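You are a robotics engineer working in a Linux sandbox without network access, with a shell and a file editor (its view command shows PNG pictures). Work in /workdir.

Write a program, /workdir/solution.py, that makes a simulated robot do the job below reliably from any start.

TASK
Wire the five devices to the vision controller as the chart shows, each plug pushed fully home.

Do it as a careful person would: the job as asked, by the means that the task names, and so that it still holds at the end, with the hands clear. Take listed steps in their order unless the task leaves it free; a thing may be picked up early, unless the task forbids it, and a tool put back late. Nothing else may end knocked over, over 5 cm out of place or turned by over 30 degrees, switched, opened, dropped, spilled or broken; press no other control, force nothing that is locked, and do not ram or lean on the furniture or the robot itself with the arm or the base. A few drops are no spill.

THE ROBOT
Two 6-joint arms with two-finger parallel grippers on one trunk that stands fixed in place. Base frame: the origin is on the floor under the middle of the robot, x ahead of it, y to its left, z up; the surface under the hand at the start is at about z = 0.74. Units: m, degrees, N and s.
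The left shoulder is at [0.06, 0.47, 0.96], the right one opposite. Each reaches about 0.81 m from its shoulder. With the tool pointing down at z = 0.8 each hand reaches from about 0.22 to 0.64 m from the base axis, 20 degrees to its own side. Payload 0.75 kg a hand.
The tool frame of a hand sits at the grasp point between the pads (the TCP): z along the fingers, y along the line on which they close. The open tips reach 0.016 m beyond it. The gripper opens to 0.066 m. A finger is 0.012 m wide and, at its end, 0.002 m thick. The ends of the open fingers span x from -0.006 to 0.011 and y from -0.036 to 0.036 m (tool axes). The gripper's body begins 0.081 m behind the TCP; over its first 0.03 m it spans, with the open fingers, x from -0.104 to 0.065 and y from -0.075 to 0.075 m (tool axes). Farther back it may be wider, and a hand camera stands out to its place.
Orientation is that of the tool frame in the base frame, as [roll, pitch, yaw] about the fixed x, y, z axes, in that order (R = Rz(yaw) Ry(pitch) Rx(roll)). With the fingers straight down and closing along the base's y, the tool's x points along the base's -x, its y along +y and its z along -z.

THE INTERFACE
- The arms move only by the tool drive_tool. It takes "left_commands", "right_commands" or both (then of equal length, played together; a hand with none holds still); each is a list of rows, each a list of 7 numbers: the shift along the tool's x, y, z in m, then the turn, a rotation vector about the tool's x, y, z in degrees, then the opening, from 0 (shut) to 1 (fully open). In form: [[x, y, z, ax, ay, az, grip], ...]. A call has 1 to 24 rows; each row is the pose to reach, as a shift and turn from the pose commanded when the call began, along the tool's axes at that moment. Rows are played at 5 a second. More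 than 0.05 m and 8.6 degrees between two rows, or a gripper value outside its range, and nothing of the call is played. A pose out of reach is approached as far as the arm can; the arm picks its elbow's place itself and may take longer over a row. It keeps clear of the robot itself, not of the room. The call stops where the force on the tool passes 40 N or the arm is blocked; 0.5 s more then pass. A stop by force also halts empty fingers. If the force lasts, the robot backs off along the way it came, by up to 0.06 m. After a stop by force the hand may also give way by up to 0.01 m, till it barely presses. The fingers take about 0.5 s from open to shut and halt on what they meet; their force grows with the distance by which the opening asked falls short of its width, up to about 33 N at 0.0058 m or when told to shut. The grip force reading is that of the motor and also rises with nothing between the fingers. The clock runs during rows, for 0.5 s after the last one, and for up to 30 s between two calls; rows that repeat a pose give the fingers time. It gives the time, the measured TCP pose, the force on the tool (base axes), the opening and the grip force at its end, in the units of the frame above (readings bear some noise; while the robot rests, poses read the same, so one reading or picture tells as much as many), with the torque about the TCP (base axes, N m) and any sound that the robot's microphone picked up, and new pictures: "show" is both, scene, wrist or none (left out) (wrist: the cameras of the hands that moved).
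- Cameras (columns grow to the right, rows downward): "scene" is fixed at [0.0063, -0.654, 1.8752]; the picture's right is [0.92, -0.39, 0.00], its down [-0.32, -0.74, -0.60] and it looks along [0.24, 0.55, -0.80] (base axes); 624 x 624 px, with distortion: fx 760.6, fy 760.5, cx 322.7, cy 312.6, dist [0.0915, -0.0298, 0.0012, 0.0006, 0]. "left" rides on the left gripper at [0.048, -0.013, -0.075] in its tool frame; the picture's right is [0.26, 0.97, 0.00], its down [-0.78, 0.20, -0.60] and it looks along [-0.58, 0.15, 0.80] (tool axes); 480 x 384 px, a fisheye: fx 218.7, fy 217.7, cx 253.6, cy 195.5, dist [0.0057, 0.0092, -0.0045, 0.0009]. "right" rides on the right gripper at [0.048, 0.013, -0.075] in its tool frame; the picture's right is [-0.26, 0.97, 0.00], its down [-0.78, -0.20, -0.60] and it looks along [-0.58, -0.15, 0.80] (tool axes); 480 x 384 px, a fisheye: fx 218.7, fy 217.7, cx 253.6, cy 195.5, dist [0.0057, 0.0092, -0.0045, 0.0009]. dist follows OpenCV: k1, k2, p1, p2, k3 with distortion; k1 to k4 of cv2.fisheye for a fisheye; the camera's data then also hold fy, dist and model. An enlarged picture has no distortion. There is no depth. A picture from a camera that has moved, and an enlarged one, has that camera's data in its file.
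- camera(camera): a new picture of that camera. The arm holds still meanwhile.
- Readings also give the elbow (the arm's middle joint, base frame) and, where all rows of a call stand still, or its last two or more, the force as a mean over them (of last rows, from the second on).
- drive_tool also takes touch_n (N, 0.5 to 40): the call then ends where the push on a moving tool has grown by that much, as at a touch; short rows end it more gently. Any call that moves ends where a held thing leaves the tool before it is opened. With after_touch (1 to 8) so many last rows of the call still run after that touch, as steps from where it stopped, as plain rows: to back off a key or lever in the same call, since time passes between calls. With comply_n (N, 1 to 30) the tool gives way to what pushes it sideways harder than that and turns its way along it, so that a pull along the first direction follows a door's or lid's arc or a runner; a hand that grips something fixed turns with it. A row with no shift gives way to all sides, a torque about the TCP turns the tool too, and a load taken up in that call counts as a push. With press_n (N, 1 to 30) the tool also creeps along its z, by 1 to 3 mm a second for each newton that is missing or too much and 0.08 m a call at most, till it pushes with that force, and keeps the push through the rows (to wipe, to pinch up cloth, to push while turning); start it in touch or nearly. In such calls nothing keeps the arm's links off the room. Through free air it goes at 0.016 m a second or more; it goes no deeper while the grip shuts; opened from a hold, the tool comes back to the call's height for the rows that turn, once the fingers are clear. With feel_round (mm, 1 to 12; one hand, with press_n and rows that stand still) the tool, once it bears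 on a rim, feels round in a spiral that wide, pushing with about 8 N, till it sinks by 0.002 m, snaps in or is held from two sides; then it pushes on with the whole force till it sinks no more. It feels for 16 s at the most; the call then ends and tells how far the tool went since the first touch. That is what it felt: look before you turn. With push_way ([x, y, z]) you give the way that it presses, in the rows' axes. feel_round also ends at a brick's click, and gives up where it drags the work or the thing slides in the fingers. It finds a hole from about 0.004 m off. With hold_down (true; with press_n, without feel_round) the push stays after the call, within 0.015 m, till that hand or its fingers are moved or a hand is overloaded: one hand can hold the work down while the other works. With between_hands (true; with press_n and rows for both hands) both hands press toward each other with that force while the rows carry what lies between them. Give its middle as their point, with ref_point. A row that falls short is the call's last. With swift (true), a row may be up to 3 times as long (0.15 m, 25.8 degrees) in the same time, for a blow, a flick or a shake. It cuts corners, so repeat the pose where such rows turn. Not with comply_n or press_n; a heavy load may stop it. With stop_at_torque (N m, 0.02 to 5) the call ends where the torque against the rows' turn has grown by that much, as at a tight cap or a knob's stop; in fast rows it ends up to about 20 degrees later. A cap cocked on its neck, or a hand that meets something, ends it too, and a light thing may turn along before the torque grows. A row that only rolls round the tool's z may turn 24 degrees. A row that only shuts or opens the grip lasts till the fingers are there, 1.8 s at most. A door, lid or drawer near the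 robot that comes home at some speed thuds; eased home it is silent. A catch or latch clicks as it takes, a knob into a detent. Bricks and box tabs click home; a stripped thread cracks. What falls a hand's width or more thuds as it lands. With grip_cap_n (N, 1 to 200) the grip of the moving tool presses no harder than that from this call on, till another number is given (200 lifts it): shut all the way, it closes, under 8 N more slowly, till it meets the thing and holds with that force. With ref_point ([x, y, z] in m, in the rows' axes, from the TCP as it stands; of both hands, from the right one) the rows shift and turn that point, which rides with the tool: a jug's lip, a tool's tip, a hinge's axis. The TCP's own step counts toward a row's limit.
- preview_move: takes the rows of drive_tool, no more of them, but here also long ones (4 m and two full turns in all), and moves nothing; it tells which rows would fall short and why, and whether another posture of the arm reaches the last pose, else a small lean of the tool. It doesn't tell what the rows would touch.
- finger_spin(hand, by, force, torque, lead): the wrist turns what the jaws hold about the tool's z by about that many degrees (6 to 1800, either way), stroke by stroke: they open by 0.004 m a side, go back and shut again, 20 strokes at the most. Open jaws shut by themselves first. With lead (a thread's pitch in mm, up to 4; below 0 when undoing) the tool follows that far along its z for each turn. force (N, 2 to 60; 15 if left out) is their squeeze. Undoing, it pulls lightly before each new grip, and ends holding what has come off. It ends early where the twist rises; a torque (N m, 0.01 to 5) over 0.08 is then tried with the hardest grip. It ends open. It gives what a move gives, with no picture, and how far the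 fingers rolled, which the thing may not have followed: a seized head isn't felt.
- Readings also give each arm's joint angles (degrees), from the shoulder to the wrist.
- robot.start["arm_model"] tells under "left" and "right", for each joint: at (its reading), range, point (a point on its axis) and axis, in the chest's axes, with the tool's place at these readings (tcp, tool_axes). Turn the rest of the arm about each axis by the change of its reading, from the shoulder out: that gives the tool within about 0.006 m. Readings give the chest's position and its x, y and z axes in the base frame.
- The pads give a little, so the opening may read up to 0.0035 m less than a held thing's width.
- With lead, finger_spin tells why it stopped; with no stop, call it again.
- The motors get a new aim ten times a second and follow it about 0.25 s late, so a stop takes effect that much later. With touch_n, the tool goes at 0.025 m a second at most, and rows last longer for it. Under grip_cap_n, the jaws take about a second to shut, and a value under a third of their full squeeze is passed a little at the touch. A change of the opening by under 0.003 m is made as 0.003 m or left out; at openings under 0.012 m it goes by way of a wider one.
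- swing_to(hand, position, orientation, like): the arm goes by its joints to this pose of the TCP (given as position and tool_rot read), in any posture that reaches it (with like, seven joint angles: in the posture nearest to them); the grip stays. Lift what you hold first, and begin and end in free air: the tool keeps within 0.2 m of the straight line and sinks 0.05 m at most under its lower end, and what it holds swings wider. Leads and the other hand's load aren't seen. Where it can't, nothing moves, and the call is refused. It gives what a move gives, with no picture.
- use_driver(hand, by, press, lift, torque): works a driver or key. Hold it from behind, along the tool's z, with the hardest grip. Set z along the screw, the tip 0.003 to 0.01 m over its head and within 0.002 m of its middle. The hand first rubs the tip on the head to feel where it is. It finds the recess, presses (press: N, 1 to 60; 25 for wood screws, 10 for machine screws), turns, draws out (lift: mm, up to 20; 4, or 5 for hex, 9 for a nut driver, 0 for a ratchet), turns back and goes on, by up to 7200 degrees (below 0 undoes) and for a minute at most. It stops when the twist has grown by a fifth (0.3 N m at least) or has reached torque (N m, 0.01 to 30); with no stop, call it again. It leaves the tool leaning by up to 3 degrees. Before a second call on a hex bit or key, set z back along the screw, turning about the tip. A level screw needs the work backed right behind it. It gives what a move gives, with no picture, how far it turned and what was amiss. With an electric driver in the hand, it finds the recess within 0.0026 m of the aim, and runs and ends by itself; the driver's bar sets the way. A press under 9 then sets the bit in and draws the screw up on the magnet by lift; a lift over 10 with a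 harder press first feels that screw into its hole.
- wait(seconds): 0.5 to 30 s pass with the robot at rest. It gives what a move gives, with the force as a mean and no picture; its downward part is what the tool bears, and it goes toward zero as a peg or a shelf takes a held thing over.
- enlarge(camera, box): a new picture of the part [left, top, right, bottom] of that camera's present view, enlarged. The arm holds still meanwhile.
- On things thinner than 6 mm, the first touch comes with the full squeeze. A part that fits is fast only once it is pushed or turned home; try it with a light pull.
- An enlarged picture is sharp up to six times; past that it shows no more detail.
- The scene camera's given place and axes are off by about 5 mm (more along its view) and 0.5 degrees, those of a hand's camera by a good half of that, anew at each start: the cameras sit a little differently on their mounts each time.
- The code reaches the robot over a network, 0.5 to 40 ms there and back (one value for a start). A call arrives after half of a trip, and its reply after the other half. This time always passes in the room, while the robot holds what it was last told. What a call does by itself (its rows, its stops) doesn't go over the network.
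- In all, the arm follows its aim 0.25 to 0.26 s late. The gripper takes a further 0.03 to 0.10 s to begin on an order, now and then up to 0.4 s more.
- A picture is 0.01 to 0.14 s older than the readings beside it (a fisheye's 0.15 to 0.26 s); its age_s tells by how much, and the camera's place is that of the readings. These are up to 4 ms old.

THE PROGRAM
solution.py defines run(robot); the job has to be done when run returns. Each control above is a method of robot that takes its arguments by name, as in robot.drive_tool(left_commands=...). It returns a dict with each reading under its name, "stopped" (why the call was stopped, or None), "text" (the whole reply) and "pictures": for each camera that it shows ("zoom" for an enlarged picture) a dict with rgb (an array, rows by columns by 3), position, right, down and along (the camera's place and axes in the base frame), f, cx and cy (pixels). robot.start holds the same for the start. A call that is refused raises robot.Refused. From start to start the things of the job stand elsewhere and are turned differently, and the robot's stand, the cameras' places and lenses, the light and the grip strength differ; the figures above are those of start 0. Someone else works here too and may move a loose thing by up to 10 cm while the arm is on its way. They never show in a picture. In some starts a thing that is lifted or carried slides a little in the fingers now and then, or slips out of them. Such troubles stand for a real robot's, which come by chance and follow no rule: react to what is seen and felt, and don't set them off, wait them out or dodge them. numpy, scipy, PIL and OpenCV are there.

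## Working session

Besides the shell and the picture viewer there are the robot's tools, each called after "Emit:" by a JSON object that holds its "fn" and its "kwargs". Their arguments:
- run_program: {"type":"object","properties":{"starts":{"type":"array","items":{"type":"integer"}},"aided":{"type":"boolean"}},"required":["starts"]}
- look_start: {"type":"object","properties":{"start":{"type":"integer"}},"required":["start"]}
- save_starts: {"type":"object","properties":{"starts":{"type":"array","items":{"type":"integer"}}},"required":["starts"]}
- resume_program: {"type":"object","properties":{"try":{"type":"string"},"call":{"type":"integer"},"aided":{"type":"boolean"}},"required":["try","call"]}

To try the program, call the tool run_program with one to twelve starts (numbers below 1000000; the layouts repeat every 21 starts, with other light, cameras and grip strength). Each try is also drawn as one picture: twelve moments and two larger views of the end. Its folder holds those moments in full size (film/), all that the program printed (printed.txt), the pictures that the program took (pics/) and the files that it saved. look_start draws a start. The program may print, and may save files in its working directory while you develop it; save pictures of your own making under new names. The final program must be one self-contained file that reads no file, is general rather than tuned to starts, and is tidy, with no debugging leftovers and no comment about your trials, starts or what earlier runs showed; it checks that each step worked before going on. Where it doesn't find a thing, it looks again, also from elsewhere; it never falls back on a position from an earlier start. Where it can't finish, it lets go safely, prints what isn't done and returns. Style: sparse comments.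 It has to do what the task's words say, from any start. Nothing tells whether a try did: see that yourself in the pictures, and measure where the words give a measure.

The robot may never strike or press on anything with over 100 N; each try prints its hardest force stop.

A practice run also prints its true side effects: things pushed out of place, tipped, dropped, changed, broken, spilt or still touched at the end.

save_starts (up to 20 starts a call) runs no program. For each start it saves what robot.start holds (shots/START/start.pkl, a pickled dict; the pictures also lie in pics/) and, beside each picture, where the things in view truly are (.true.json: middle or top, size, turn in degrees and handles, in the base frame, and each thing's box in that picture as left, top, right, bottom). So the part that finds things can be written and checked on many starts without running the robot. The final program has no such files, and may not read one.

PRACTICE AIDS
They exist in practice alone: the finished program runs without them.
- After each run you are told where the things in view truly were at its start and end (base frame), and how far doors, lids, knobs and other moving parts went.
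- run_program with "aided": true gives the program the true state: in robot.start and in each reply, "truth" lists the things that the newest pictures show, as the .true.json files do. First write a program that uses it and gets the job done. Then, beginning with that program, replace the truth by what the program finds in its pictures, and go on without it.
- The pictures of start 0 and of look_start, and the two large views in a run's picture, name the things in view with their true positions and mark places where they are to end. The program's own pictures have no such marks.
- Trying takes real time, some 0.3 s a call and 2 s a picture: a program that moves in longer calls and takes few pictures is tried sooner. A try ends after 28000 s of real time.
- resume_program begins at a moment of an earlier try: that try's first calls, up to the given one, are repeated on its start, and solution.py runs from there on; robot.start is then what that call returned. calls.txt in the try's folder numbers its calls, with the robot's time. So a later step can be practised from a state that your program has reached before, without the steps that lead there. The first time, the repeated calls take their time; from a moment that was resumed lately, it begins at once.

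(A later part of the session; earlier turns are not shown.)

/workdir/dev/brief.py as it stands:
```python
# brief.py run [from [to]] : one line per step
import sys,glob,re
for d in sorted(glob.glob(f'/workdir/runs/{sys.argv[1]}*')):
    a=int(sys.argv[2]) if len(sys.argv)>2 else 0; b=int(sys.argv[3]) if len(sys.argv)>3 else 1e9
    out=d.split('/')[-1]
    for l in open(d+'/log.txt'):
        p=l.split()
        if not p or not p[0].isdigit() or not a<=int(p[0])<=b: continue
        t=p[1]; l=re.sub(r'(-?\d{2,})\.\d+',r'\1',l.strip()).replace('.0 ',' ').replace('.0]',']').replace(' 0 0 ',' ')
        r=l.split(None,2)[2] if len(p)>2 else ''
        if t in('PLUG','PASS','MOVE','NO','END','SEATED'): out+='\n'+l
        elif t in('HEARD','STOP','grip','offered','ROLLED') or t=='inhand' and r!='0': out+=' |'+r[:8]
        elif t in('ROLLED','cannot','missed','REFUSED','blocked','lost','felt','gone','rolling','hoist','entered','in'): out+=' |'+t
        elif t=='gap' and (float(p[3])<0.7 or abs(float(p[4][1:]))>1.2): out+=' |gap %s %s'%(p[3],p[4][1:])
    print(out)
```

```bash
cd /workdir; cat src/75_handover.py src/60_cell.py src/50_arm.py
```

```text
# ---------------------------------------------------------------- passing a plug from hand to hand

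class Handover(Bench):
    """A plug that its cord holds on its side can't be gripped by its sides on the table, but it can in the air."""

    def meeting_place(self, giver, held, taker, G, rolls):
        """At which of these rolls about the plug the taker best comes with the grasp G, and the plug's pose for that."""
        start, options = giver.pose @ held, []
        sides = [turn(0, a * DEG) for a in rolls if (held @ turn(0, a * DEG))[2, 2] > -0.2]
        for D, yaw, tilt, roll in product(sides, range(-180, 180, 30), (-30, 0, 30), range(-105, 106, 15)):
            R = turn(2, yaw * DEG) @ turn(1, tilt * DEG) @ turn(0, roll * DEG) @ inv(D)
            hands = (taker, D @ G), (giver, inv(held))
            if any((R @ T)[2, 2] > 0.15 or (R @ T)[1, 2] * SIDE[arm.hand] > -0.2 for arm, T in hands):
                continue
            for X in product((0.33, 0.39), (-0.06, 0, 0.06), (0.85, 0.89, 0.93)):
                P = frame(None, X) @ R
                cost = 3 * np.linalg.norm(X - start[:3, 3]) + (abs(yaw) + abs(tilt)) / 150 + (R @ D @ G)[2, 2]
                options.append((cost + sum(strain(arm.posture(P @ T)) for arm, T in hands), D, P))
        for _, D, P in sorted(options, key=lambda o: o[0])[:300]:
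            poses = [(arm, P @ T @ shift(z=-z)) for arm, T in ((taker, D @ G), (giver, inv(held))) for z in (0, 0.1)]
            if all(self.reaches(arm, T, 0.03, 0.025) for arm, T in poses):
                return D, P
        return None, None

    def offer(self, giver, held, taker, kind, G, rolls):
        """Holds the plug out to the taker; returns its pose in the fingers, in which it may tip over, and the side to come from."""
        for _ in range(3):
            width = giver.width
            D, P = self.meeting_place(giver, held, taker, G, rolls)
            if P is None or not self.travel(giver, P @ inv(held), step=0.025) or giver.width < kind.height - 0.004:
                break
            log('meet', lie(P), lie(held)[3:], lie(D)[3], giver.width * 1000)  #D
            if abs(giver.width - width) < 0.0015:
                return held, D
            held = squared(held) @ turn(0, roll_in_hand(kind, squared(held), giver.width))
        return held, None

    def find_offered(self, taker, giver, kind, P, held, first):
        """The pose of the plug in the giver's fingers as the taker's camera shows it, or None."""
        pic = taker.look(place(P, kind.middle), 160 if first else 120)

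        def fit(guess, slack):
            covers = [hull(pic, inv(taker.camera) @ guess @ inv(held), finger)[1] for finger in fingers(giver.width)]
            return fit_plug(taker, pic, kind, guess, spread(0.004, np.array([slack, 5, 5]) * DEG), (20, 12, 8, 5, 3, 3), covers)

        fits = [fit(P, 7)]
        if first and fits[0][1] < 0.8:
            fits += [fit(P @ shift(*d), 7) for d in product(np.arange(-2, 3) * 0.006, (-0.008, 0, 0.008), (-0.008, 0, 0.008))]
        Q, share = max(fits, key=lambda f: f[1])
        if share < 0.8:
            Q, share = max([(Q, share)] + [fit(Q @ turn(0, a * DEG), 15) for a in (-25, 25)], key=lambda f: f[1])
        show_plug(taker, pic, kind, Q)  #D
        log('offered', fits[0][1], share, inv(P) @ Q)  #D
        return Q if share > 0.45 else None

    def take_offered(self, taker, giver, kind, held, G, width):
        """Closes the taker's fingers on the plug; returns its pose in them, or None with them open."""
        P = giver.pose @ held
        for height in (0.055, 0.025):
            taker.move(P @ G @ shift(z=-height), step=0.015)
            P = self.find_offered(taker, giver, kind, P, held, height > 0.03)
            if P is None:
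                return None
        before = giver.pose
        taker.move(P @ G, step=0.006, learn=0)
        P = giver.pose @ inv(before) @ P
        log('down', inv(P @ G) @ taker.pose, taker.force)  #D
        if (inv(P @ G) @ taker.pose)[2, 3] < -0.004:
            return None
        held = inv(taker.pose) @ P
        taker.grip(0, rows=3)
        log('grip', taker.width * 1000, taker.force, giver.force)  #D
        if -0.003 < taker.width - width < 0.001:
            return held
        taker.grip(width + 2 * SPARE, rows=2)
        return None

    def hand_over(self, giver, held, taker, kind, pitch, backs, rolls):
        """The taker grips the plug at one of these places and rolls; returns the plug's level frame in its tool, or None."""
        grasps = [shift(-back) @ tool_axes(pitch) @ frame(None, -PAD) for back in backs]
        held, D = self.offer(giver, held, taker, kind, grasps[0], rolls)
        if D is None:
            return None
        width = kind.width if abs(D[1, 1]) > 0.5 else kind.height
        clear = giver.pose @ held @ D @ grasps[0] @ shift(z=-0.1)
        self.carry(taker, clear, width + 1.5 * SPARE, 0.95, 0.048)
        for G in grasps:
            taken = self.take_offered(taker, giver, kind, held, D @ G, width)
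            if taken is not None:
                giver.grip(giver.width + 0.006, rows=2)
                giver.move(giver.pose @ shift(z=-0.1), step=0.015, hold=0, learn=0)
                return squared(taken @ D)
        taker.move(clear, step=0.015, hold=0, learn=0)
        return None


# ---------------------------------------------------------------- the work cell

class Cell:
    """Both arms, the rig's place and the calibration that ties them together."""

    def __init__(self, robot):
        self.robot, self.heard = robot, ''
        self.arms = {h: Arm(self, h) for h in HANDS}
        self.views, self.seated = [], {}
        self.rig = shift(0.52, 0, SOCKET_Z)

    def call(self, name, **arguments):
        reply = getattr(self.robot, name)(**arguments)
        self.heard += str(reply.get('heard') or '')
        if reply.get('heard'): log('HEARD', reply['heard'])  #D
        if 'left_position' in reply:
            for arm in self.arms.values():
                arm.note(reply)
        return reply

    def remember(self, arm, camera, info):
        slack = np.linalg.inv(spread(0.8 * MM, 0.2 * DEG))
        weight = np.linalg.inv(np.linalg.inv(info + spread(1, 10)) * 0.15 + slack)
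        self.views.append((arm, arm.q.copy(), camera, inv(arm.mount), np.linalg.cholesky(weight).T))

    def calibrate(self):
        """Fits the rig's place and both arms' joint offsets to all views of the lettering."""
        def rig_at(x):
            return shift(x[0], x[1], SOCKET_Z) @ turn(2, x[2])

        def errors(x):
            rig = rig_at(x)
            return np.array([L @ untwist(inv(rig @ camera) @ arm.model(q, x[3 + 6 * HANDS.index(arm.hand):][:6]) @ inv(back))
                             for arm, q, camera, back, L in self.views])

        usual = np.r_[0.52, np.zeros(14)]
        prior = 1 / np.r_[0.05, 0.1, 3 * DEG, np.tile([1.2, 0.8, 0.8, 3, 3, 3], 2) * DEG] ** 2
        x = np.r_[self.rig[:2, 3], heading(self.rig), *(self.arms[h].offsets for h in HANDS)]
        for i in range(4):
            e = errors(x)
            w = np.repeat(1 / (1 + (e ** 2).sum(1) / 30) if i > 1 else np.ones(len(e)), 6)
            if i in (0, 1):
                J = np.stack([(errors(x + k * 1e-6) - e).ravel() for k in np.eye(15)], 1) / 1e-6
            x -= np.linalg.solve(J.T @ (J * w[:, None]) + np.diag(prior), J.T @ (w * e.ravel()) + prior * (x - usual))
        self.rig = rig_at(x)
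        for i, h in enumerate(HANDS):
            self.arms[h].offsets, self.arms[h].fix = x[3 + 6 * i:][:6], np.eye(4)
        return np.linalg.norm(errors(x), axis=1)

    def room(self, T, width):
        """The hand's least distance from the rig and the plugs in it."""
        plugs = [((-0.038, y - 0.009, -0.006), (0, y + 0.009, 0.006)) for y in self.seated]
        return box_distance(place(inv(self.rig) @ T, hand_points(width)), np.array([*RIG_BOXES, *plugs]))

    def socket(self, y):
        return self.rig @ shift(0, y)

    def reaches(self, arm, T, width, clear=0.004):
        """Whether the hand can stand at T; the robot keeps its own guess of the hand off the platform too."""
        q = arm.posture(T)
        if ease(q) <= 0:
            return False
        X = hand_points(width)
        return (place(T, X)[:, 2].min() > TABLE - 0.004 and place(T, HOUSING)[:, 2].min() > TABLE + 0.01
                and self.room(T, width) > clear
                and box_distance(place(T, X), PLATFORM) > 0.005 + clear
                and box_distance(place(forward(arm.hand, q), X), PLATFORM) > 0.009 + clear)

    def partner(self, arm):
        return next(other for other in self.arms.values() if other is not arm)

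    def travel(self, arm, T, opening=None, height=0.83, step=0.04):
        """Takes the tool to T over whatever stands between, with the other arm out of the way."""
        self.park(self.partner(arm))
        return self.carry(arm, T, opening, height, step)

    def carry(self, arm, T, opening, height, step):
        def raised(q, z):
            q = q.copy()
            for _ in range(3):
                tool = arm.model(q)
                q[1] -= max(0, z - tool[2, 3]) / np.linalg.norm((tool[:3, 3] - shoulder(arm.hand))[:2])
            return q

        goal, width = arm.posture(T), max(arm.opening, arm.width, opening or 0)
        if goal is None:
            return False
        for z in height + np.array([0, 0.02, 0.04, 0.07, 0.1, 0.14, 0.18]):
            corners = [raised(arm.q, z), raised(goal, z), goal]
            way = [arm.model(q) for q in sweep(arm.hand, *corners[:2], 0.025)]
            if all(A[2, 3] > height - 0.015 and self.room(A, width) > 0.012
                   and box_distance(place(A, hand_points(width)), PLATFORM) > 0.02 for A in way):
                break
        if arm.adrift:
            arm.follow(corners[:1], hold=0, step=step)
            arm.anchor()
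        corners = [q for q, before in zip(corners, [arm.q] + corners) if np.abs(q - before).max() > 0.3 * DEG]
        return arm.follow(corners or [goal], step=step, opening=opening)

    def park(self, arm):
        """Raises the hand out of the other's way, to where its camera overlooks its half of the table."""
        if not arm.parked:
            s = SIDE[arm.hand]
            arm.fix = np.eye(4)
            T = shift(0.335, 0.22 * s, 1.17) @ tool_axes(0, -15 * DEG * s)
            if not self.carry(arm, T, None, 0.86, 0.048):
                self.carry(arm, T, None, 0.9, 0.048)
            arm.grip(0)
            arm.parked = True

    def find_outlook(self, arm):
        """Corrects the parked camera's pose by the controller's lettering."""
        self.park(arm)
        y = -0.05 * SIDE[arm.hand]
        pics = [arm.look(place(self.rig, [0, v, 0.005]), 80) for v in (0, y)]
        guess = inv(self.rig) @ arm.camera
        start, _, good = search_face(pics[0], guess)
        found = np.concatenate([good, match_face(pics[1:], start, 0.003)]) if len(good) >= 8 else []
        if len(found):
            camera, _, good = solve_face(guess, found, spread(0.002, 1.5 * DEG))
            arm.outlook = self.rig @ camera @ inv(guess) @ inv(self.rig)
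            log('outlook', arm.hand, len(found), len(good), inv(guess) @ camera)  #D
        for pic in pics: show('outlook', pic)  #D

    def sight(self, arm, y, wide=False):
        """Looks at the lettering round y on the rig and adds the view to the calibration."""
        pics = [arm.look(place(self.rig, [0, y, 0.005]), 200)]
        guess = inv(self.rig) @ arm.camera
        camera, info, good = fit_face(pics, guess, spread(0.02, 0.1), (0.008, 0.003, 0.0012))
        if wide or len(good) < 8:
            camera, info, good = max((camera, info, good), search_face(pics[0], guess), key=lambda f: len(f[2]))
            camera, info, good = fit_face(pics, camera, spread(0.02, 0.1), (0.002, 0.0012))
        log('sight', arm.hand, y, len(good), inv(guess) @ camera)  #D
        if len(good) < (16 if wide else 7):
            return False
        self.remember(arm, camera, info)
        self.calibrate()
        return True

    def set_up(self):
        """Finds each camera's place on its hand, the rig's place and the arms' offsets."""
        for arm in self.arms.values():
            arm.find_mount(arm.lens)
            for x, y in ((0.36, 0.36), (0.3, 0.45), (0.4, 0.25)):
                self.carry(arm, shift(x, y * SIDE[arm.hand], 0.98) @ tool_axes(-15 * DEG), 0.066, 0.95, 0.048)
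                if arm.find_mount(arm.look(arm.pose[:3, 3], 200)) > 0.75:
                    break
        if not all(self.survey_rig(arm) for arm in self.arms.values()):
            return False
        for arm in self.arms.values():
            self.find_outlook(arm)
        return True

    def survey_rig(self, arm):
        s = SIDE[arm.hand]
        for x, y, z in ((0.38, 0.06, 0.9), (0.4, -0.02, 0.89), (0.38, 0.12, 0.89), (0.42, 0.04, 0.87)):
            self.travel(arm, shift(x, y * s, z) @ tool_axes(55 * DEG, -15 * DEG * s), step=0.048)
            if self.sight(arm, np.clip(-self.rig[1, 3], -0.06, 0.06), wide=True):
                break
        else:
            return False
        for y, aside, pitch, yaw in ((0.066, 0.0, 30, 0), (0.11, -0.05, 25, 35), (0.19, 0.08, 20, -40), (0.3, 0.0, 20, 0)):
            T = self.rig @ shift(-0.08, (y + aside) * s, 0.06) @ tool_axes(pitch * DEG, yaw * DEG * s)
            if self.reaches(arm, T, 0.066) and self.travel(arm, T):
                self.sight(arm, min((v for _, v in LABELS), key=lambda v: abs(v - y * s)))
        log('rig', lie(self.rig), [a.offsets / DEG for a in self.arms.values()], self.calibrate())  #D
        return True


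# ---------------------------------------------------------------- the arms

STIFFNESS = np.array([60.0, 265, 280, 75, 190, 30])


def jacobian(hand, q, point):
    """How a point of the tool moves with each joint."""
    return np.array([place(forward(hand, q + k * 1e-6), point) - place(forward(hand, q), point) for k in np.eye(6)]).T / 1e-6


def trail(hand, q, way):
    """How far the joints rest behind their command after going that way: sag, and friction that grows with the load."""
    elbow, wrist, tool = links(hand, q)
    outward = turn(2, q[0])[:3, 0]
    moment = np.cross(place(tool, [0, 0, -0.106]) - wrist[:3, 3], [0, 0, -1])
    at_elbow = moment @ elbow[:3, 1] + 1.22 * (wrist - elbow)[:3, 3] @ outward
    at_shoulder = at_elbow + 1.85 * (elbow[:3, 3] - shoulder(hand)) @ outward
    load = np.array([0, at_shoulder, at_elbow, moment @ wrist[:3, 2], moment @ wrist[:3, 1], 0])
    friction = np.array([0.106, 0.122, 0.305, 0.092, 0.145, 0.16]) + np.abs(load) * [0, 0.97, 0.19, 0, 0, 0]
    return (way * friction - load * [0, 1.55, 1.3, 5.0, 2.9, 0]) * DEG


def sweep(hand, q0, q1, step):
    """Postures from q0 to q1, no farther apart than a row may be."""
    n = int(np.abs(q1 - q0).max() / (7 * DEG)) + 1
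    while True:
        path = [q0 + (q1 - q0) * i / n for i in range(n + 1)]
        poses = [forward(hand, q) for q in path]
        d = np.array([untwist(inv(A) @ B) for A, B in zip(poses, poses[1:])])
        over = max(np.linalg.norm(d[:, :3], axis=1).max() / step, np.linalg.norm(d[:, 3:], axis=1).max() / (7 * DEG))
        if over <= 1:
            return path[1:]
        n = int(n * over) + 1


class Arm:
    """One arm. Poses are those of the true tool; the readings differ from them by calibrated joint offsets."""

    def __init__(self, cell, hand):
        self.cell, self.hand = cell, hand
        self.offsets, self.bias, self.fix, self.outlook = np.zeros(6), np.zeros(6), np.eye(4), np.eye(4)
        start = cell.robot.start
        self.note(start)
        self.command, self.opening, self.adrift, self.parked = self.read, self.width, True, False
        self.lens = Picture(start['pictures'][hand])
        self.mount = self.rated_mount = inv(self.read) @ self.lens.pose
        self.wood = np.array([200.0, 165, 125])

    def note(self, reply):
        h = self.hand
        self.width, self.force = reply[h + '_width'], np.array(reply[h + '_contact_force'])
        self.q = np.radians(np.delete(reply[h + '_joint angles'], 2)) * np.where([1, 0, 0, 1, 0, 1], -SIDE[h], 1)
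        self.reading(frame(Rotation.from_euler('xyz', reply[h + '_tool_rot'], degrees=True).as_matrix(), reply[h + '_position']))

    def reading(self, T):
        self.read, q = T, joints(self.hand, T)
        if q is not None and np.abs(q - self.q).max() < 5 * DEG:
            self.q = q

    def model(self, q, offsets=None):
        return forward(self.hand, q + (self.offsets if offsets is None else offsets))

    @property
    def pose(self):
        return self.fix @ self.model(self.q)

    @property
    def camera(self):
        return self.pose @ self.mount

    def posture(self, T):
        """The readings at which the true tool is at T."""
        q = joints(self.hand, inv(self.fix) @ T)
        return None if q is None else q - self.offsets

    def play(self, poses, opening=None, **options):
        self.opening = self.opening if opening is None else opening
        self.parked, grip = False, float(np.clip(self.opening / 0.066, 0, 1))
        for i in range(0, len(poses), 24):
            steps = [untwist(inv(self.command) @ T) * np.repeat([1, 1 / DEG], 3) for T in poses[i:i + 24]]
            reply = self.cell.call('drive_tool', **{self.hand + '_commands': [[*map(float, s), grip] for s in steps]}, **options)
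            self.command = poses[i:i + 24][-1]
            if reply['stopped'] or any('out of reach' in key for key in reply):
                log('STOP', self.hand, reply['stopped'], [(k, v) for k, v in reply.items() if 'out of reach' in k])  #D
                self.drift()
                return False
        return True

    def drift(self):
        """After a stop the command is only known to be one at which the arm rests where it is."""
        self.command, self.adrift = forward(self.hand, self.q + trail(self.hand, self.q, 0)), True

    def follow(self, postures, hold=1, step=0.03, torque=0.0, way=None, learn=0.6, **options):
        """Goes through the postures, commanded ahead by what the joints trail and by what a load bends them."""
        start = joints(self.hand, self.command)
        corners, last = [self.q if start is None else start], self.q
        self.bias = self.bias * min(1, np.exp(0.2 - np.abs(postures[-1] - last).max() / (15 * DEG)))
        for q in postures:
            going = np.clip((q - last) / (0.03 * DEG), -1, 1) if way is None else way
            corners.append(q + self.bias + trail(self.hand, q, going) + torque / STIFFNESS)
            last = q
        path = [q for a, b in zip(corners, corners[1:]) for q in sweep(self.hand, a, b, step)]
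        done = self.play([forward(self.hand, q) for q in path + path[-1:] * hold], **options)
        if done and np.linalg.norm((self.read - forward(self.hand, last))[:3, 3]) < 8 * MM:
            self.bias = np.clip(self.bias + learn * (last - self.q), -DEG, DEG)
        return done

    def run_up(self, start, T):
        """Comes to T from about start with every joint running one way, so that friction acts alike each time."""
        first, goal = self.posture(start), self.posture(T)
        if first is None or goal is None:
            return None
        way = np.where(goal < first, -1, 1)
        first = goal - way * np.maximum(np.abs(goal - first), 0.5 * DEG)
        self.follow([first, first, goal], step=0.006, learn=0.9)
        return way

    def move(self, *poses, **options):
        postures = [self.posture(T) for T in poses]
        return all(q is not None for q in postures) and self.follow(postures, **options)

    def grip(self, opening, rows=1):
        return self.play([self.command] * rows, opening)

    def anchor(self):
        """Sets the command outright, since a stop leaves it unknown."""
        q = joints(self.hand, self.command)
        if self.adrift and q is not None:
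            angles = Rotation.from_matrix(self.command[:3, :3]).as_euler('xyz', degrees=True)
            like = np.insert(np.degrees(q) * np.where([1, 0, 0, 1, 0, 1], -SIDE[self.hand], 1), 2, 0)
            try:
                self.cell.call('swing_to', hand=self.hand, position=self.command[:3, 3].tolist(),
                               orientation=angles.tolist(), like=like.tolist())
                self.adrift = False
            except self.cell.robot.Refused:
                log('REFUSED swing')  #D
                pass

    def look(self, at=None, size=120):
        """The whole fisheye picture, or an enlarged one round a point of the room."""
        if at is None:
            pic = Picture(self.cell.call('camera', camera=self.hand)['pictures'][self.hand])
        else:
            middle, size = self.lens.project(place(inv(self.camera), at)), np.array(size)
            corner = np.clip(middle - size / 2, 0, np.array(self.lens.gray.shape[::-1]) - size).astype(int)
            box = [int(v) for v in (*corner, *(corner + size))]
            pic = Picture(self.cell.call('enlarge', camera=self.hand, box=box)['pictures']['zoom'])
        self.reading(pic.pose @ inv(self.rated_mount))
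        return pic

    def finger_covers(self, pic):
        return [hull(pic, inv(self.mount), finger)[1] for finger in fingers(self.width)]

    def find_mount(self, pic):
        """Where the camera sits on the hand, from the fingertips' outline against the table."""
        def outline(T):
            X, uv, normal, part = silhouette(pic, T, fingers(self.width), spacing=4 if pic.fisheye else 8)
            keep = X[:, 2] > -0.022
            return X[keep], uv[keep], normal[keep], part[keep]

        self.wood = wood_colour(pic, self.wood)
        best = 0, None
        for guess in (self.mount, self.rated_mount):
            T, _, share = fit_outline(pic, inv(guess), spread(0.004, 0.3 * DEG), outline, lambda v: likeness(v, 'dark', self.wood),
                                      (12, 8, 5, 3, 3) if pic.fisheye else (24, 16, 8, 4, 3))
            best = max(best, (share, inv(T)), key=lambda b: b[0])
        if best[0] > 0.5:
            self.mount = best[1]
        log('mount', self.hand, best[0], inv(self.rated_mount) @ self.mount, self.wood)  #D
        return best[0]


def wood_colour(pic, default):
    r, g, b = pic.rgb[::4, ::4].reshape(-1, 3).T.astype(float)
    wood = (r > 90) & (r > 1.05 * g) & (r < 1.45 * g) & (g > 1.05 * b) & (g < 1.7 * b)
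    return np.median([r[wood], g[wood], b[wood]], axis=1) if wood.mean() > 0.08 else default
```

```bash
cd /workdir; cat src/65_table.py src/30_plugs.py src/40_space.py
```

```text
# ---------------------------------------------------------------- leads on the table

CORD_RADIUS, CORD_STEP = 2.3 * MM, 5 * MM
CORD_Z = TABLE + CORD_RADIUS
EDGE = 0.17


class View:
    """A hand camera's picture, placed in the room."""

    def __init__(self, arm, pic, rig):
        fix = arm.outlook if arm.parked else np.eye(4)
        self.pic, self.camera, self.rig = pic, fix @ arm.camera, rig
        self.eye, self.back = self.camera[:3, 3], inv(self.camera)
        rows, columns = pic.gray.shape
        ground = self.ground(np.stack(np.meshgrid(np.arange(0, columns, 4), np.arange(0, rows, 4)), -1))
        self.low, self.high = ground.min((0, 1))[:2], ground.max((0, 1))[:2]
        table = (place(inv(rig), ground)[..., 0] < -0.006) & (ground[..., 0] > EDGE)
        table = cv2.resize(table.astype(np.float32), (columns, rows))
        self.open = np.ones((rows, columns), np.float32)
        self.paint(self.open, fix @ arm.pose, fingers(arm.width), 1)
        self.colours = {colour: likeness(pic.rgb, colour, arm.wood).astype(np.float32) for colour in KINDS}
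        pale_blue = likeness(pic.rgb, 'pale blue', arm.wood).astype(np.float32) * table
        self.colours['blue'] = np.maximum(self.colours['blue'], pale_blue)
        fringes = cv2.dilate(np.maximum(self.colours['blue'], self.colours['green']), np.ones((7, 7), np.uint8))
        self.colours['white'] *= table * (1 - fringes)

    def pixels(self, X):
        return self.pic.project(place(self.back, X))

    def ground(self, uv, z=TABLE):
        rays = self.pic.rays(uv) @ self.camera[:3, :3].T
        return self.eye + rays * ((z - self.eye[2]) / np.minimum(rays[..., 2:], -0.2))

    def read(self, image, X):
        uv = self.pixels(X).astype(np.float32)
        return cv2.remap(image, uv[..., 0], uv[..., 1], cv2.INTER_LINEAR)

    def paint(self, image, T, solids, margin):
        for solid in solids:
            if place(self.back @ T, solid)[:, 2].min() > 0.01:
                outline = np.int32(hull(self.pic, self.back @ T, solid)[1])
                cv2.fillConvexPoly(image, outline, 0)
                cv2.polylines(image, [outline], True, 0, 2 * margin + 1)

    def clutter(self, end):
        """How much each pixel looks like a lead, leaving out this plug and its own cord."""
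        kind, colours = end.kind, dict(self.colours)
        own, white = colours[kind.colour].copy(), colours['white'].copy()
        per_mm = self.pic.f[0] * MM / np.linalg.norm(end.plug[:3, 3] - self.eye)
        margin = int(1 + 1.5 * per_mm)
        colours['white'], colours[kind.colour] = white, own
        self.paint(own, end.plug, [kind.body, kind.sleeve, kind.stub, kind.pin], margin)
        self.paint(white, end.plug, [kind.pin], margin)
        for F in end.cord:
            self.paint(own, F, [CORD.body], margin)
        size = 1 + int(1.5 * per_mm)
        return cv2.morphologyEx(np.max(list(colours.values()), 0), cv2.MORPH_OPEN, np.ones((size, size), np.uint8))

    def plugs(self, kind, seats, low=(EDGE, -0.7), high=(0.62, 0.7)):
        """The plugs of this kind that lie on the table: (score, pose), best first."""
        low, high = np.maximum(low, self.low), np.minimum(high, self.high)
        if (high - low).min() < 0.02:
            return []
        z, found, image = TABLE + kind.height / 2, [], self.colours[kind.colour].copy()
        for S in seats:
            self.paint(image, S, [kind.body, kind.sleeve], 3)
        grid = table_grid(low, high, MM, z)
        colour = self.read(image, grid) * (place(inv(self.rig), grid)[..., 0] < 0.005)
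        depth = cv2.distanceTransform((colour > 0.5).astype(np.uint8), cv2.DIST_L2, 5) * MM
        for _ in range(5):
            j, i = np.unravel_index(depth.argmax(), depth.shape)
            if depth[j, i] < 4.6 * MM:
                break
            cv2.circle(depth, (int(i), int(j)), 19, 0, -1)
            near = table_grid(grid[j, i] - 0.056, grid[j, i] + 0.0565, MM, z)
            lies = best_lie(self.read(image, near), near, kind, self.eye)
            top = max(score for score, _ in lies)
            lies = [(score + self.tail(kind, P), P) for score, P in lies if score > top - 0.15]
            score, P = max(lies, key=lambda lie: lie[0])
            if score > 0.5:
                found.append((score, P))
        return distinct(found, kind)

    def tail(self, kind, P):
        """A small bonus for a cord that leaves the plug's rear."""
        fan = table_grid((-0.026, -0.008), (-0.011, 0.0085), 0.002, -0.002) - [kind.length, 0, 0]
        return 0.15 * (self.read(self.colours[kind.colour], place(P, fan)).max(0).mean() - 1)


def look_up(views, images, X, unseen=0.0):
    """Values at these points from the first of the views that shows each."""
    values = np.full(X.shape[:-1], unseen, np.float32)
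    for view, image in list(zip(views, images))[::-1]:
        values = np.where(view.read(view.open, X) > 0.9, view.read(image, X), values)
    return values


def distinct(found, kind):
    found = sorted(found, key=lambda f: -f[0])
    return [f for i, f in enumerate(found) if all(apart(f[1], g[1], kind) > 0.014 for g in found[:i])]


def trace(views, colour, start, angle, length=0.9, beneath=0.0):
    """Frames along a cord from a point and a heading on, for so far beneath other leads; their x points back."""
    turns, ahead = np.arange(-36, 37, 4) * DEG, np.arange(3, 38, 2) * MM
    own, others = [view.colours[colour] for view in views], [np.max(list(view.colours.values()), 0) for view in views]
    points, shown = [np.r_[start[:2], CORD_Z]], 1
    for _ in range(int(length / CORD_STEP)):
        ways = np.c_[np.cos(angle + turns), np.sin(angle + turns), 0 * turns]
        X = points[-1] + ways[:, None] * ahead[:, None]
        seen = look_up(views, own, X)
        score = np.maximum(seen[:, :10].mean(1), 0.6 * seen[:, 9:].mean(1) - 0.5 * turns ** 2)
        hidden = score.max() < 0.25 and (len(points) - shown) * CORD_STEP < beneath
        if hidden:
            score = 0.4 * look_up(views, others, X)[:, :10].mean(1) + score
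        score = np.convolve(score, [0.25, 0.5, 0.25], 'same') - 0.25 * turns ** 2
        if score.max() < 0.22:
            break
        weights = np.maximum(score - score.max() + 0.08, 0) * (np.abs(turns - turns[score.argmax()]) < 17 * DEG)
        angle += weights @ turns / weights.sum()
        points.append(points[-1] + CORD_STEP * np.array([np.cos(angle), np.sin(angle), 0]))
        shown = shown if hidden else len(points)
    ways = [points[max(i - 2, 0)] - points[min(i + 2, shown - 1)] for i in range(shown)]
    return [frame(None, p) @ turn(2, np.arctan2(w[1], w[0])) for p, w in zip(points[1:], ways[1:])]


class End:
    """A loose end of a lead: its plug, or where its cord goes out of sight, and the cord from there on."""

    def __init__(self, kind, views, plug, cord=None):
        self.kind, self.views, self.plug, self.seen = kind, views, plug, cord is None
        if self.seen:
            cord = trace(views, kind.colour, place(plug, [-kind.length - 0.004, 0, 0]), heading(plug) + np.pi, 0.3, 0.1)
        self.cord, self.hangs = cord, not self.seen and plug[0, 3] < EDGE + 0.05
        self.images = [view.clutter(self) for view in views]
        self.roll, self.close_up = 0.0 if kind.round else roll_of(plug), self

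    def clutter(self, X, unseen=0.0):
        return look_up(self.views, self.images, X, unseen).mean()

    def share(self, F, span, half, z):
        """The clutter at height z in a strip along the x of the level frame F."""
        return self.clutter(place(F, table_grid((span[0], -half), (span[1], half + 1e-4), half / 8, z - F[2, 3])))

    def line_of_sight(self, X):
        """The way from X to the camera that saw it, per metre of height."""
        eye = max(self.views, key=lambda view: view.read(view.open, X[None, None]).item() > 0.9).eye
        return (eye - X) / (eye - X)[2]

    def shows_at(self, S):
        """Whether the plug that seems to lie on the table may as well be in this socket."""
        view, middle = self.views[0], self.kind.middle
        X = view.ground(view.pixels(place(S, middle)), self.plug[2, 3])
        return self.seen and np.linalg.norm(X - place(self.plug, middle)) < 0.025

    def behind(self, length):
        """The point of the cord that far behind the plug."""
        last = self.cord[:int(length / CORD_STEP)][-1] if self.cord else self.plug
        return place(last, [min(0, len(self.cord) * CORD_STEP - length), 0, 0])

    def endangers(self, other, X):
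        """From 0 to 1, how likely taking this plug to X is to push the other one over the table's edge."""
        if not (self.seen and other.seen and other.plug[0, 3] < self.plug[0, 3]):
            return 0.0
        pushes = ramp((X[1] - self.plug[1, 3]) * np.sign(other.plug[1, 0]), 0.0, 0.08)
        return ramp(other.plug[0, 3], 0.255, 0.23) * max(pushes, ramp(other.plug[0, 0], -0.4, -0.7))

    def offside(self, other, X):
        """How far the other end lies to the right of this one's cord, were its plug at X."""
        bend = (self.behind(0.22) + other.behind(0.22)) / 2
        return np.cross(other.plug[:3, 3] - bend, unit(X - bend))[2]


# ---------------------------------------------------------------- plugs in pictures
# Plug frame: origin at the middle of the body's front, x along the nose, y across its width.

class Kind:
    def __init__(self, colour, device, width, height, length, nose, boot, round_body=False):
        self.colour, self.device, self.round = colour, device, round_body
        self.width, self.height, self.length = width * MM, height * MM, length * MM
        self.nose, self.boot = np.array(nose) * MM, np.array(boot) * MM
        self.tip, self.reach = self.nose[0], abs(DEVICES[device] - PORTS[device]) + 0.37
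        self.middle = np.array([-self.length / 2, 0, 0])
        self.build()

    def build(self):
        L, r = self.length, self.width / 2
        if self.round:
            self.body = rings((0, r - 0.6 * MM), (-0.6 * MM, r), (-L + 0.9 * MM, r), (-L, r - 0.9 * MM))
            n, s = self.nose[0], self.nose[1] / 2
            self.pin = rings((0, s), (n - 2 * MM, s), (n, s - 1.0 * MM))
        else:
            self.body = rounded_box(np.array([L, self.width, self.height]) / 2, 1.3 * MM) + self.middle
            n, half = self.nose[0], self.nose[1:] / 2
            self.pin = np.array([[x, a * (half[0] - c), b * (half[1] - c)] for x, c in ((0, 0), (n - 2 * MM, 0), (n, 1.2 * MM))
                                 for a in (-1, 1) for b in (-1, 1)])
        end, r = -L - self.boot[0], self.boot[1] / 2
        self.sleeve = rings((-L, r), (end + 1.2 * MM, r), (end, r - 1.2 * MM))
        self.stub = rings((end, 2.3 * MM), (end - 12 * MM, 2.3 * MM))


def rings(*sections):
    a = np.arange(32) * np.pi / 16
    return np.concatenate([np.c_[np.full(32, x), r * np.cos(a), r * np.sin(a)] for x, r in sections])


def rounded_box(half, radius):
    signs = np.array([[a, b, c] for a in (-1, 1) for b in (-1, 1) for c in (-1, 1)])
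    ways = unit(np.array([[a, b, c] for a in range(3) for b in range(3) for c in range(3) if max(a, b, c) == 2], float))
    return (signs[:, None] * (half - radius + radius * ways)).reshape(-1, 3)


KINDS = {k.colour: k for k in (
    Kind('green', 'CAMERA', 15, 14, 28, (13, 11.7, 8), (8, 7.5)),
    Kind('red', 'LIGHT', 13, 13, 30, (10, 5.5, 5.5), (8, 7.5), True),
    Kind('yellow', 'TRIGGER', 13, 13, 30, (14, 3.5, 3.5), (8, 7.5), True),
    Kind('white', 'READER', 18, 12, 28, (9, 12, 4.5), (8, 7.5)),
    Kind('blue', 'MONITOR', 21, 12, 28, (9, 14, 4.5), (8, 7.5)),
)}


class BOOT:
    """The sleeve behind a plug's body, which stands clear of the table."""
    width, height, round = 7.5 * MM, 12 * MM, True


class CORD:
    """A short piece of a lead's cord."""
    width = height = 4.6 * MM
    round = True
    body = rings((-0.004, width / 2), (0.004, width / 2))[::4]


def ramp(x, low, high):
    return np.clip((x - low) / (high - low), 0, 1)


def likeness(rgb, colour, wood):
    """How much each pixel looks like that colour, 0 to 1; wood is the table's colour in the same camera."""
    r, g, b = np.moveaxis(rgb.astype(np.float32), -1, 0)
    top = np.maximum(r, np.maximum(g, b))
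    scale = top + 0.5 * wood[1]
    if colour == 'dark':
        return ramp(top / wood[0], 0.5, 0.3)
    if colour == 'white':
        warmth = (wood[0] - wood[2]) / (wood[0] + 0.5 * wood[1])
        return (ramp((r - b) / scale, 0.72 * warmth, 0.45 * warmth) * ramp((top - np.minimum(r, g)) / scale, 0.2, 0.14)
                * ramp(top / wood[1], 0.35, 0.55))
    if colour == 'red':
        return ramp((r - g - np.maximum(g - b, 0)) / scale, 0.1, 0.24)
    if colour == 'yellow':
        return ramp((g - b - np.abs(r - g)) / scale, 0.1, 0.22)
    if colour == 'green':
        return ramp((g - np.maximum(r, b)) / scale, 0.02, 0.12)
    if colour == 'pale blue':
        return (ramp((b * 0.7 * wood[0] / wood[2] - r) / scale, 0.05, 0.16) * ramp((b - g) / scale, -0.03, 0.01)
                * ramp(top / wood[1], 0.35, 0.5))
    return ramp((b - r) / scale, 0.22, 0.34) * ramp((b - g) / scale, 0.03, 0.1)


def hull(pic, T, solid):
    X = place(T, solid)
    order = cv2.convexHull((X[:, :2] / np.maximum(X[:, 2:], 1e-3) * 1000).astype(np.float32), returnPoints=False)[:, 0]
    return solid[order], pic.project(X[order])


def covered(uv, polygon, margin):
    edge = np.roll(polygon, -1, 0) - polygon
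    normal = unit(np.c_[edge[:, 1], -edge[:, 0]])
    return ((uv[:, None] - polygon) * normal).sum(-1).max(1) < margin


def silhouette(pic, T, solids, covers=(), spacing=6.0):
    """Points along the outline of convex solids, with their pixels and outward normals."""
    hulls = [hull(pic, T, s) for s in solids]
    points = []
    for i, (X, uv) in enumerate(hulls):
        edge = np.roll(uv, -1, 0) - uv
        along = np.r_[0, np.cumsum(np.linalg.norm(edge, axis=1) + 1e-9)]
        at = np.linspace(0, along[-1], int(np.clip(along[-1] / spacing, 12, 300)), endpoint=False)
        k = np.searchsorted(along, at, 'right') - 1
        P = X[k] + ((at - along[k]) / np.diff(along)[k])[:, None] * (np.roll(X, -1, 0) - X)[k]
        pixel = pic.project(place(T, P))
        keep = pic.inside(pixel, 4)
        for polygon in [h[1] for j, h in enumerate(hulls) if j != i] + list(covers):
            keep &= ~covered(pixel, polygon, 2.0)
        points.append(np.c_[P, pixel, unit(np.c_[edge[k, 1], -edge[k, 0]]), np.full(len(k), i)][keep])
    points = np.concatenate(points)
    return points[:, :3], points[:, 3:5], points[:, 5:7], points[:, 7].astype(int)


def find_edges(pic, uv, normal, reach, like):
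    """How far out along each normal the colour ends, and how clearly."""
    n, side = int(reach) + 5, np.c_[-normal[:, 1], normal[:, 0]]
    line = uv[:, None] + np.arange(-n, n + 1)[:, None] * normal[:, None]
    rgb = 0
    for s in (-1, 0, 1):
        at = (line + s * side[:, None]).astype(np.float32)
        rgb = rgb + cv2.remap(pic.rgb, at[..., 0], at[..., 1], cv2.INTER_LINEAR, borderMode=cv2.BORDER_REPLICATE) / np.float32(3)
    total = np.cumsum(like(rgb), 1)
    k = np.arange(5, 2 * n - 4)
    step = (total[:, k - 1] - total[:, k - 5] - total[:, k + 4] + total[:, k]) / 4
    rows = np.arange(len(uv))
    best = (step - 0.2 * np.abs(k - n) / n).argmax(1)
    slope = np.linalg.norm(np.gradient(rgb, axis=1), axis=-1)
    near = k[best][:, None] + np.arange(-2, 3)
    peak = near[rows, slope[rows[:, None], near].argmax(1)]
    a, b, c = (slope[rows, peak + i] for i in (-1, 0, 1))
    return peak - n + np.clip(0.5 * (a - c) / np.minimum(a - 2 * b + c, -1e-6), -1, 1), step[rows, best]


def fit_outline(pic, guess, prior, outline, like, reaches):
    """Pose in the camera at which outline(T) lies on the picture's edges, its information and its share of hits."""
    d, info, share = np.zeros(6), np.zeros((6, 6)), 0.0
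    for reach in reaches:
        X, uv, normal, _ = outline(guess @ twist(d))
        if len(X) < 8:
            return guess, np.zeros((6, 6)), 0.0
        offset, clear = find_edges(pic, uv, normal, reach, like)
        target, sigma = uv + offset[:, None] * normal, max(1.0, reach / 4)

        def error(d):
            return ((pic.project(place(guess @ twist(d), X)) - target) * normal).sum(1)

        for scale in (3 * sigma, 1.5 * sigma, sigma):
            e = error(d)
            J = np.stack([error(d + k * 1e-6) - e for k in np.eye(6)], 1) / 1e-6
            w = ramp(clear, 0.15, 0.5) / (1 + (e / (2 * scale)) ** 2) ** 2 / (2.5 * sigma) ** 2
            info = J.T @ (J * w[:, None])
            d = d - np.linalg.solve(info + prior, J.T @ (w * e) + prior @ d)
        share = np.mean(ramp(np.abs(error(d)), 3.5, 0.3) * (clear > 0.3))
    return guess @ twist(d), info, share


def plug_outline(pic, kind, covers=()):
    return lambda T: silhouette(pic, T, [kind.body, kind.sleeve], [hull(pic, T, kind.stub)[1], *covers])


def table_grid(low, high, step, z):
    X, Y = np.meshgrid(np.arange(low[0], high[0], step), np.arange(low[1], high[1], step))
    return np.stack([X, Y, np.full_like(X, z)], -1)


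def best_lie(like, grid, kind, eye, step=MM):
    """Scores of the plug's shape on a map of its colour, at the best place for each heading."""
    middle = grid[grid.shape[0] // 2, grid.shape[1] // 2]
    slant = (middle - eye)[:2] / (eye - middle)[2]
    n, lies = int(0.044 / step), []
    for yaw in np.arange(36) * 10 * DEG:
        def paint(*solids):
            image = np.zeros((2 * n + 1, 2 * n + 1), np.uint8)
            for solid in solids:
                P = place(turn(2, yaw), solid - kind.middle)
                cv2.fillConvexPoly(image, cv2.convexHull(np.int32(((P[:, :2] + P[:, 2:] * slant) / step + n) * 16)), 1, shift=4)
            return image
        body, whole = paint(kind.body), paint(kind.body, kind.sleeve, kind.stub)
        tail = whole - body
        free = paint(kind.pin) if kind.colour == 'white' else 0 * body
        rim = cv2.dilate(paint(kind.body, kind.sleeve, kind.pin), np.ones((7, 7), np.uint8)) & ~cv2.dilate(whole | free, np.ones((3, 3), np.uint8)) & 1
        shape = 0.7 * body / body.sum() + 0.3 * tail / max(tail.sum(), 1) - 0.8 * rim / rim.sum()
        score = cv2.matchTemplate(like, shape.astype(np.float32), cv2.TM_CCORR)
        j, i = np.unravel_index(score.argmax(), score.shape)
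        lies.append((float(score[j, i]), frame(None, grid[j + n, i + n]) @ turn(2, yaw) @ frame(None, -kind.middle)))
    return lies


def apart(A, B, kind):
    return np.linalg.norm(place(A, kind.middle)[:2] - place(B, kind.middle)[:2])


# ---------------------------------------------------------------- the hand's shape and the room it has

def fingers(width):
    one = np.array([[7.7, 0, 16.2], [7.7, 2, 16.2], [-2.1, 0, 15.8], [-2.1, 2, 15.8], [17.7, 4.4, -30], [17.7, 19.7, -30],
                    [-18.2, 4.4, -30], [-18.2, 18, -30]]) * MM + [0, width / 2 + 0.1 * MM, 0]
    return [one, one * [1, -1, 1]]


PAD = np.array([0.003, 0, 0.012])


def box_skin(low, high, step=12):
    axes = [np.linspace(a, b, int((b - a) / step) + 2) for a, b in zip(low, high)]
    X = np.stack(np.meshgrid(*axes), -1).reshape(-1, 3)
    return X[((X == low) | (X == high)).sum(1) >= 2] * MM


HOUSING = np.concatenate([box_skin(*b) for b in (
    ((-40, -75, -100), (27, 75, -75)), ((-122, -22, -137), (-68, 22, -93)), ((37, -25, -93), (60, 25, -70)),
    ((-45, -30, -135), (20, 30, -100)), ((-35, -35, -235), (35, 35, -135)))])
FINGER = np.concatenate([box_skin((-31, 4, -75), (26, 30, -46))] +
                        [fingers(0)[0][:4] * (1 - t) + fingers(0)[0][4:] * t for t in np.linspace(0, 1.3, 7)])
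# boxes in the rig frame, mm
RIG_BOXES = np.array([
    ((0, -132, -45), (108, 132, 43)), ((0, -223, -45), (54, -167, 32)), ((0, -381, -45), (59, -279, 31)),
    ((47, -418, 24), (88, -242, 83)), ((59, -418, 83), (88, -242, 112)), ((66, -418, 112), (88, -242, 137)),
    ((0, 350, -45), (49, 400, 31)), ((8, 358, 31), (41, 392, 68)), ((0, 242, -45), (73, 318, 44)),
    ((0, 166, -45), (44, 210, 31)), ((12, 164, 31), (29, 212, 74)), ((-4, -440, -45), (117, 430, -37)),
    ((127, -342, -45), (391, 342, 293))]) * MM
PLATFORM = np.array([((-1, -1, 0.768), (0.175, 1, 0.833))])


def hand_points(width):
    one = FINGER + [0, width / 2, 0]
    return np.concatenate([HOUSING, one, one * [1, -1, 1]])


def box_distance(X, boxes):
    d = np.maximum(boxes[:, 0] - X[:, None], X[:, None] - boxes[:, 1])
    return (np.linalg.norm(np.maximum(d, 0), axis=-1) + np.minimum(d.max(-1), 0)).min()


def ease(q):
    """How far a posture is from the joints' limits and from the stretched elbow and wrist, in radians."""
    if q is None:
        return -1.0
    low, high = np.array([-170, -95, 32, -160, 8, -170]) * DEG, np.array([170, 69, 172, 160, 124, 170]) * DEG
    return np.minimum(q - low, high - q).min()
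```

```bash
cd /workdir; python3 dev/brief.py 027_start38 | cut -c1-220 | head -150
```

```text
027_start38
40 PLUG white right -0.195 [363 0.4 -80] (0.016, 0) [15 10 -0 0] |17 |felt |snap
69 MOVE white right -0.066 [475 -90 -92] tow 0.085 [0 0] to [330 -105 -37] |2.7
85 PLUG white right -0.066 [443 -159 -20] (0.021, 0) [30 0 -0 0] |-77
91 PLUG white right -0.066 [447 -157 -12] (0.023, 0.004) [30 0 -0 -77] |10 |90 |0.4 0.44 |0.402 0.
119 MOVE white right -0.066 [434 -152 30] (0.016, 0) [20 0] to [420 -195 -1.4] |-16
125 MOVE white right -0.066 [435 -153 28] (0.016, 0) [20 0] to [420 -197 -2.8]
137 PLUG white right -0.066 [424 -146 40] (0.021, 0) [20 0 -0 0] |blocked
143 MOVE white right -0.066 [425 -146 37] (0.023, 0.004) [10 0] to [360 -118 78] |7.2
156 MOVE white right -0.066 [364 -175 35] cord 0.015 [10 0] to [324 -158 50] |3
173 MOVE white right -0.066 [341 -164 -160] (0.016, 0) [20 0] to [360 -375 -92] |16
192 PLUG white right -0.066 [342 -313 150] (0.016, 0) [30 0 -0 0] |gone
200 PLUG white right -0.066 [343 -314 150] (0.016, 0.004) [30 0 -0 0] |gone
208 PLUG white right -0.066 [393 -350 -40] (0.021, 0) [30 0 -0 0] |gone
214 PLUG red right 0.022 [478 -114 110] (0.016, 0) [30 -30 15 0] |9.3
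229 MOVE red right 0.28 [448 -112 110] (0.016, 0) [10 0] to [300 60 153] |11
244 PLUG red left 0.28 [304 61 160] (0.016, 0) [20 0] |11 |snap
275 PLUG red right 0.022 [510 -114 -40] (0.021, 0) [30 10 15 0] |11 |felt |missed |snap
321 PLUG blue right -0.11 [315 -46 110] (0.016, 0) [30 0 -0 0] |19 |felt |missed |snap
366 MOVE blue right -0.33 [399 -361 -101] tow 0.085 [10 0] to [360 15 93] |gone |blocked
382 MOVE blue right -0.33 [376 -243 110] (0.016, 0) [30 0] to [375 -105 110] |-18
389 MOVE blue right -0.33 [389 -389 -113] tow 0.115 [10 0] to [345 45 96] |0
404 MOVE blue right -0.33 [372 -233 110] (0.037, 0.0) [10 0] to [375 -105 110] |-28
410 MOVE blue right -0.33 [373 -232 98] (0.016, 0.004) [10 0] to [376 -103 99] |22 |-27
427 PLUG blue right -0.33 [390 -103 70] (0.016, 0) [20 0 -0 0] |72
433 PASS blue left -0.33 [387 -103 73] (0.003, 0) [-30 -20 72 20] |10 |90 |0.935 0. |0.998 0. |19 [-0.2 |snap |felt
476 PLUG yellow right -0.022 [328 -77 90] (0.016, 0) [30 0 -0 0] |11 |snap
512 MOVE yellow right 0.188 [305 -50 140] (0.016, 0) [20 0] to [315 75 123] |11
533 PLUG yellow left 0.188 [332 40 100] (0.016, 0) [15 0] |11 |felt |snap
568 MOVE green right 0.375 [231 -74 130] (0.016, 0.004) [10 0] to [300 90 82]
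580 MOVE green right 0.375 [230 -73 130] (0.003, 0) [30 0] to [315 90 79] |13
596 PLUG green left 0.375 [218 -52 170] (0.016, 0) [20 0] |13 |snap
629 MOVE green left 0.066 [349 155 130] (0.016, 0.004) [0 10] to [375 210 97] |left sto
645 MOVE green left 0.066 [348 154 130] (0.023, 0.004) [0 10] to [375 210 97] |14
661 PLUG green left 0.066 [371 212 110] (0.016, 0) [30 0] |89
667 PLUG green left 0.066 [371 212 111] (0.023, 0.004) [30 89] |13 |snap
699 PLUG white right -0.066 [374 -0.9 140] (0.016, 0) [30 0 -0 0] |gone
705 PLUG white right -0.066 [373 -0.9 140] (0.021, 0) [30 0 -0 0] |gone
714 PLUG white right -0.066 [366 0 152] (0.016, 0) [25 0 -0 0] |gone
725 PLUG white right -0.066 [408 5.7 0] (0.016, 0) [30 0 -0 0] |gone
737 MOVE white left -0.066 [176 707 180] (0.016, 0) [30 0] to [330 -105 -73] |gone
751 NO PLAN
761 NO PLAN
771 PLUG white right -0.066 [445 -276 110] (0.016, 0) [20 0 -0 0] |gone
783 PLUG white right -0.066 [422 -179 130] (0.016, 0) [20 0 -0 0] |gone
795 NO PLAN
805 NO PLAN
815 NO PLAN |gap 0.917 -2.6 |pop |gap 0.196 -2.1 |gap 0.211 -2.0 |gap 0.225 -2.3
881 SEATED 8 {'green': 0, 'red': 0, 'yellow': 0, 'white': 24, 'blue': 0}
883 END real 3.87e+03 cpu 280
```

```bash
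cd /workdir; python3 dev/vv.py 027 4 38:91-115; cp view/a.png view/a1.png; python3 dev/vv.py 027 4 38:192-208; cp view/a.png view/a2.png;  python3 dev/vv.py 027 4 38:699-783; cp view/a.png view/a3.png; cat dev/vv.py dev/tv.py
```

```text
4
2
7
# vv.py run ncols start:pattern ...   (montage over several starts)
import sys,glob,cv2,numpy as np,os
n=int(sys.argv[2]); ims=[]
for a in sys.argv[3:]:
    s,p=a.split(':'); F=[]
    for d in sorted(glob.glob(f'/workdir/runs/{sys.argv[1]}_start{s}')):
        if '-' in p and p[0].isdigit():
            a,b=map(int,p.split('-')); F+=[f for f in sorted(glob.glob(d+'/d*.jpg')) if a<=int(os.path.basename(f)[1:5])<=b]
        else: F+=sorted(glob.glob(d+'/d%04d_*.jpg'%int(p) if p.isdigit() else d+'/d*_'+p+'*.jpg'))
    for f in F:
        im=cv2.imread(f); im=np.pad(im,((0,max(0,480-im.shape[0])),(0,max(0,480-im.shape[1])),(0,0))); im=cv2.resize(im,(480,480)); t=f.split('start')[1].split('/')[0]+':'+os.path.basename(f)[1:-4]
        cv2.putText(im,t,(4,470),0,1.1,(0,0,0),6); cv2.putText(im,t,(4,470),0,1.1,(255,255,255),2); ims.append(im)
print(len(ims)); ims=ims[:42]
while len(ims)%n: ims.append(0*ims[0])
im=np.vstack([np.hstack(ims[i:i+n]) for i in range(0,len(ims),n)]); s=min(1,min(1900,380*n)/im.shape[1])
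cv2.imwrite('/workdir/view/a.png',cv2.resize(im,None,fx=s,fy=s,interpolation=cv2.INTER_AREA))
# montage of table maps: tv.py run ncols call...
import sys,glob,cv2,numpy as np,os
d=sorted(glob.glob(f'/workdir/runs/{sys.argv[1]}*'))[0]; n=int(sys.argv[2]); F=[]
A=sorted(glob.glob(d+'/t0*.jpg')+glob.glob(d+'/t1*.jpg'))
for p in sys.argv[3:]:
    a,b=map(int,p.split('-')) if '-' in p else (int(p),int(p))
    F+=[f for f in A if a<=int(os.path.basename(f)[1:5])<=b]
ims=[]
for f in F[:24]:
    im=cv2.imread(f); cv2.putText(im,os.path.basename(f)[1:-4],(4,400),0,1,(0,0,0),5); cv2.putText(im,os.path.basename(f)[1:-4],(4,400),0,1,(255,255,255),2); ims.append(im)
while len(ims)%n: ims.append(0*ims[0])
im=np.vstack([np.hstack(ims[i:i+n]) for i in range(0,len(ims),n)]); s=min(1,1800/im.shape[1])
cv2.imwrite('/workdir/view/b.png',cv2.resize(im,None,fx=s,fy=s,interpolation=cv2.INTER_AREA))
```

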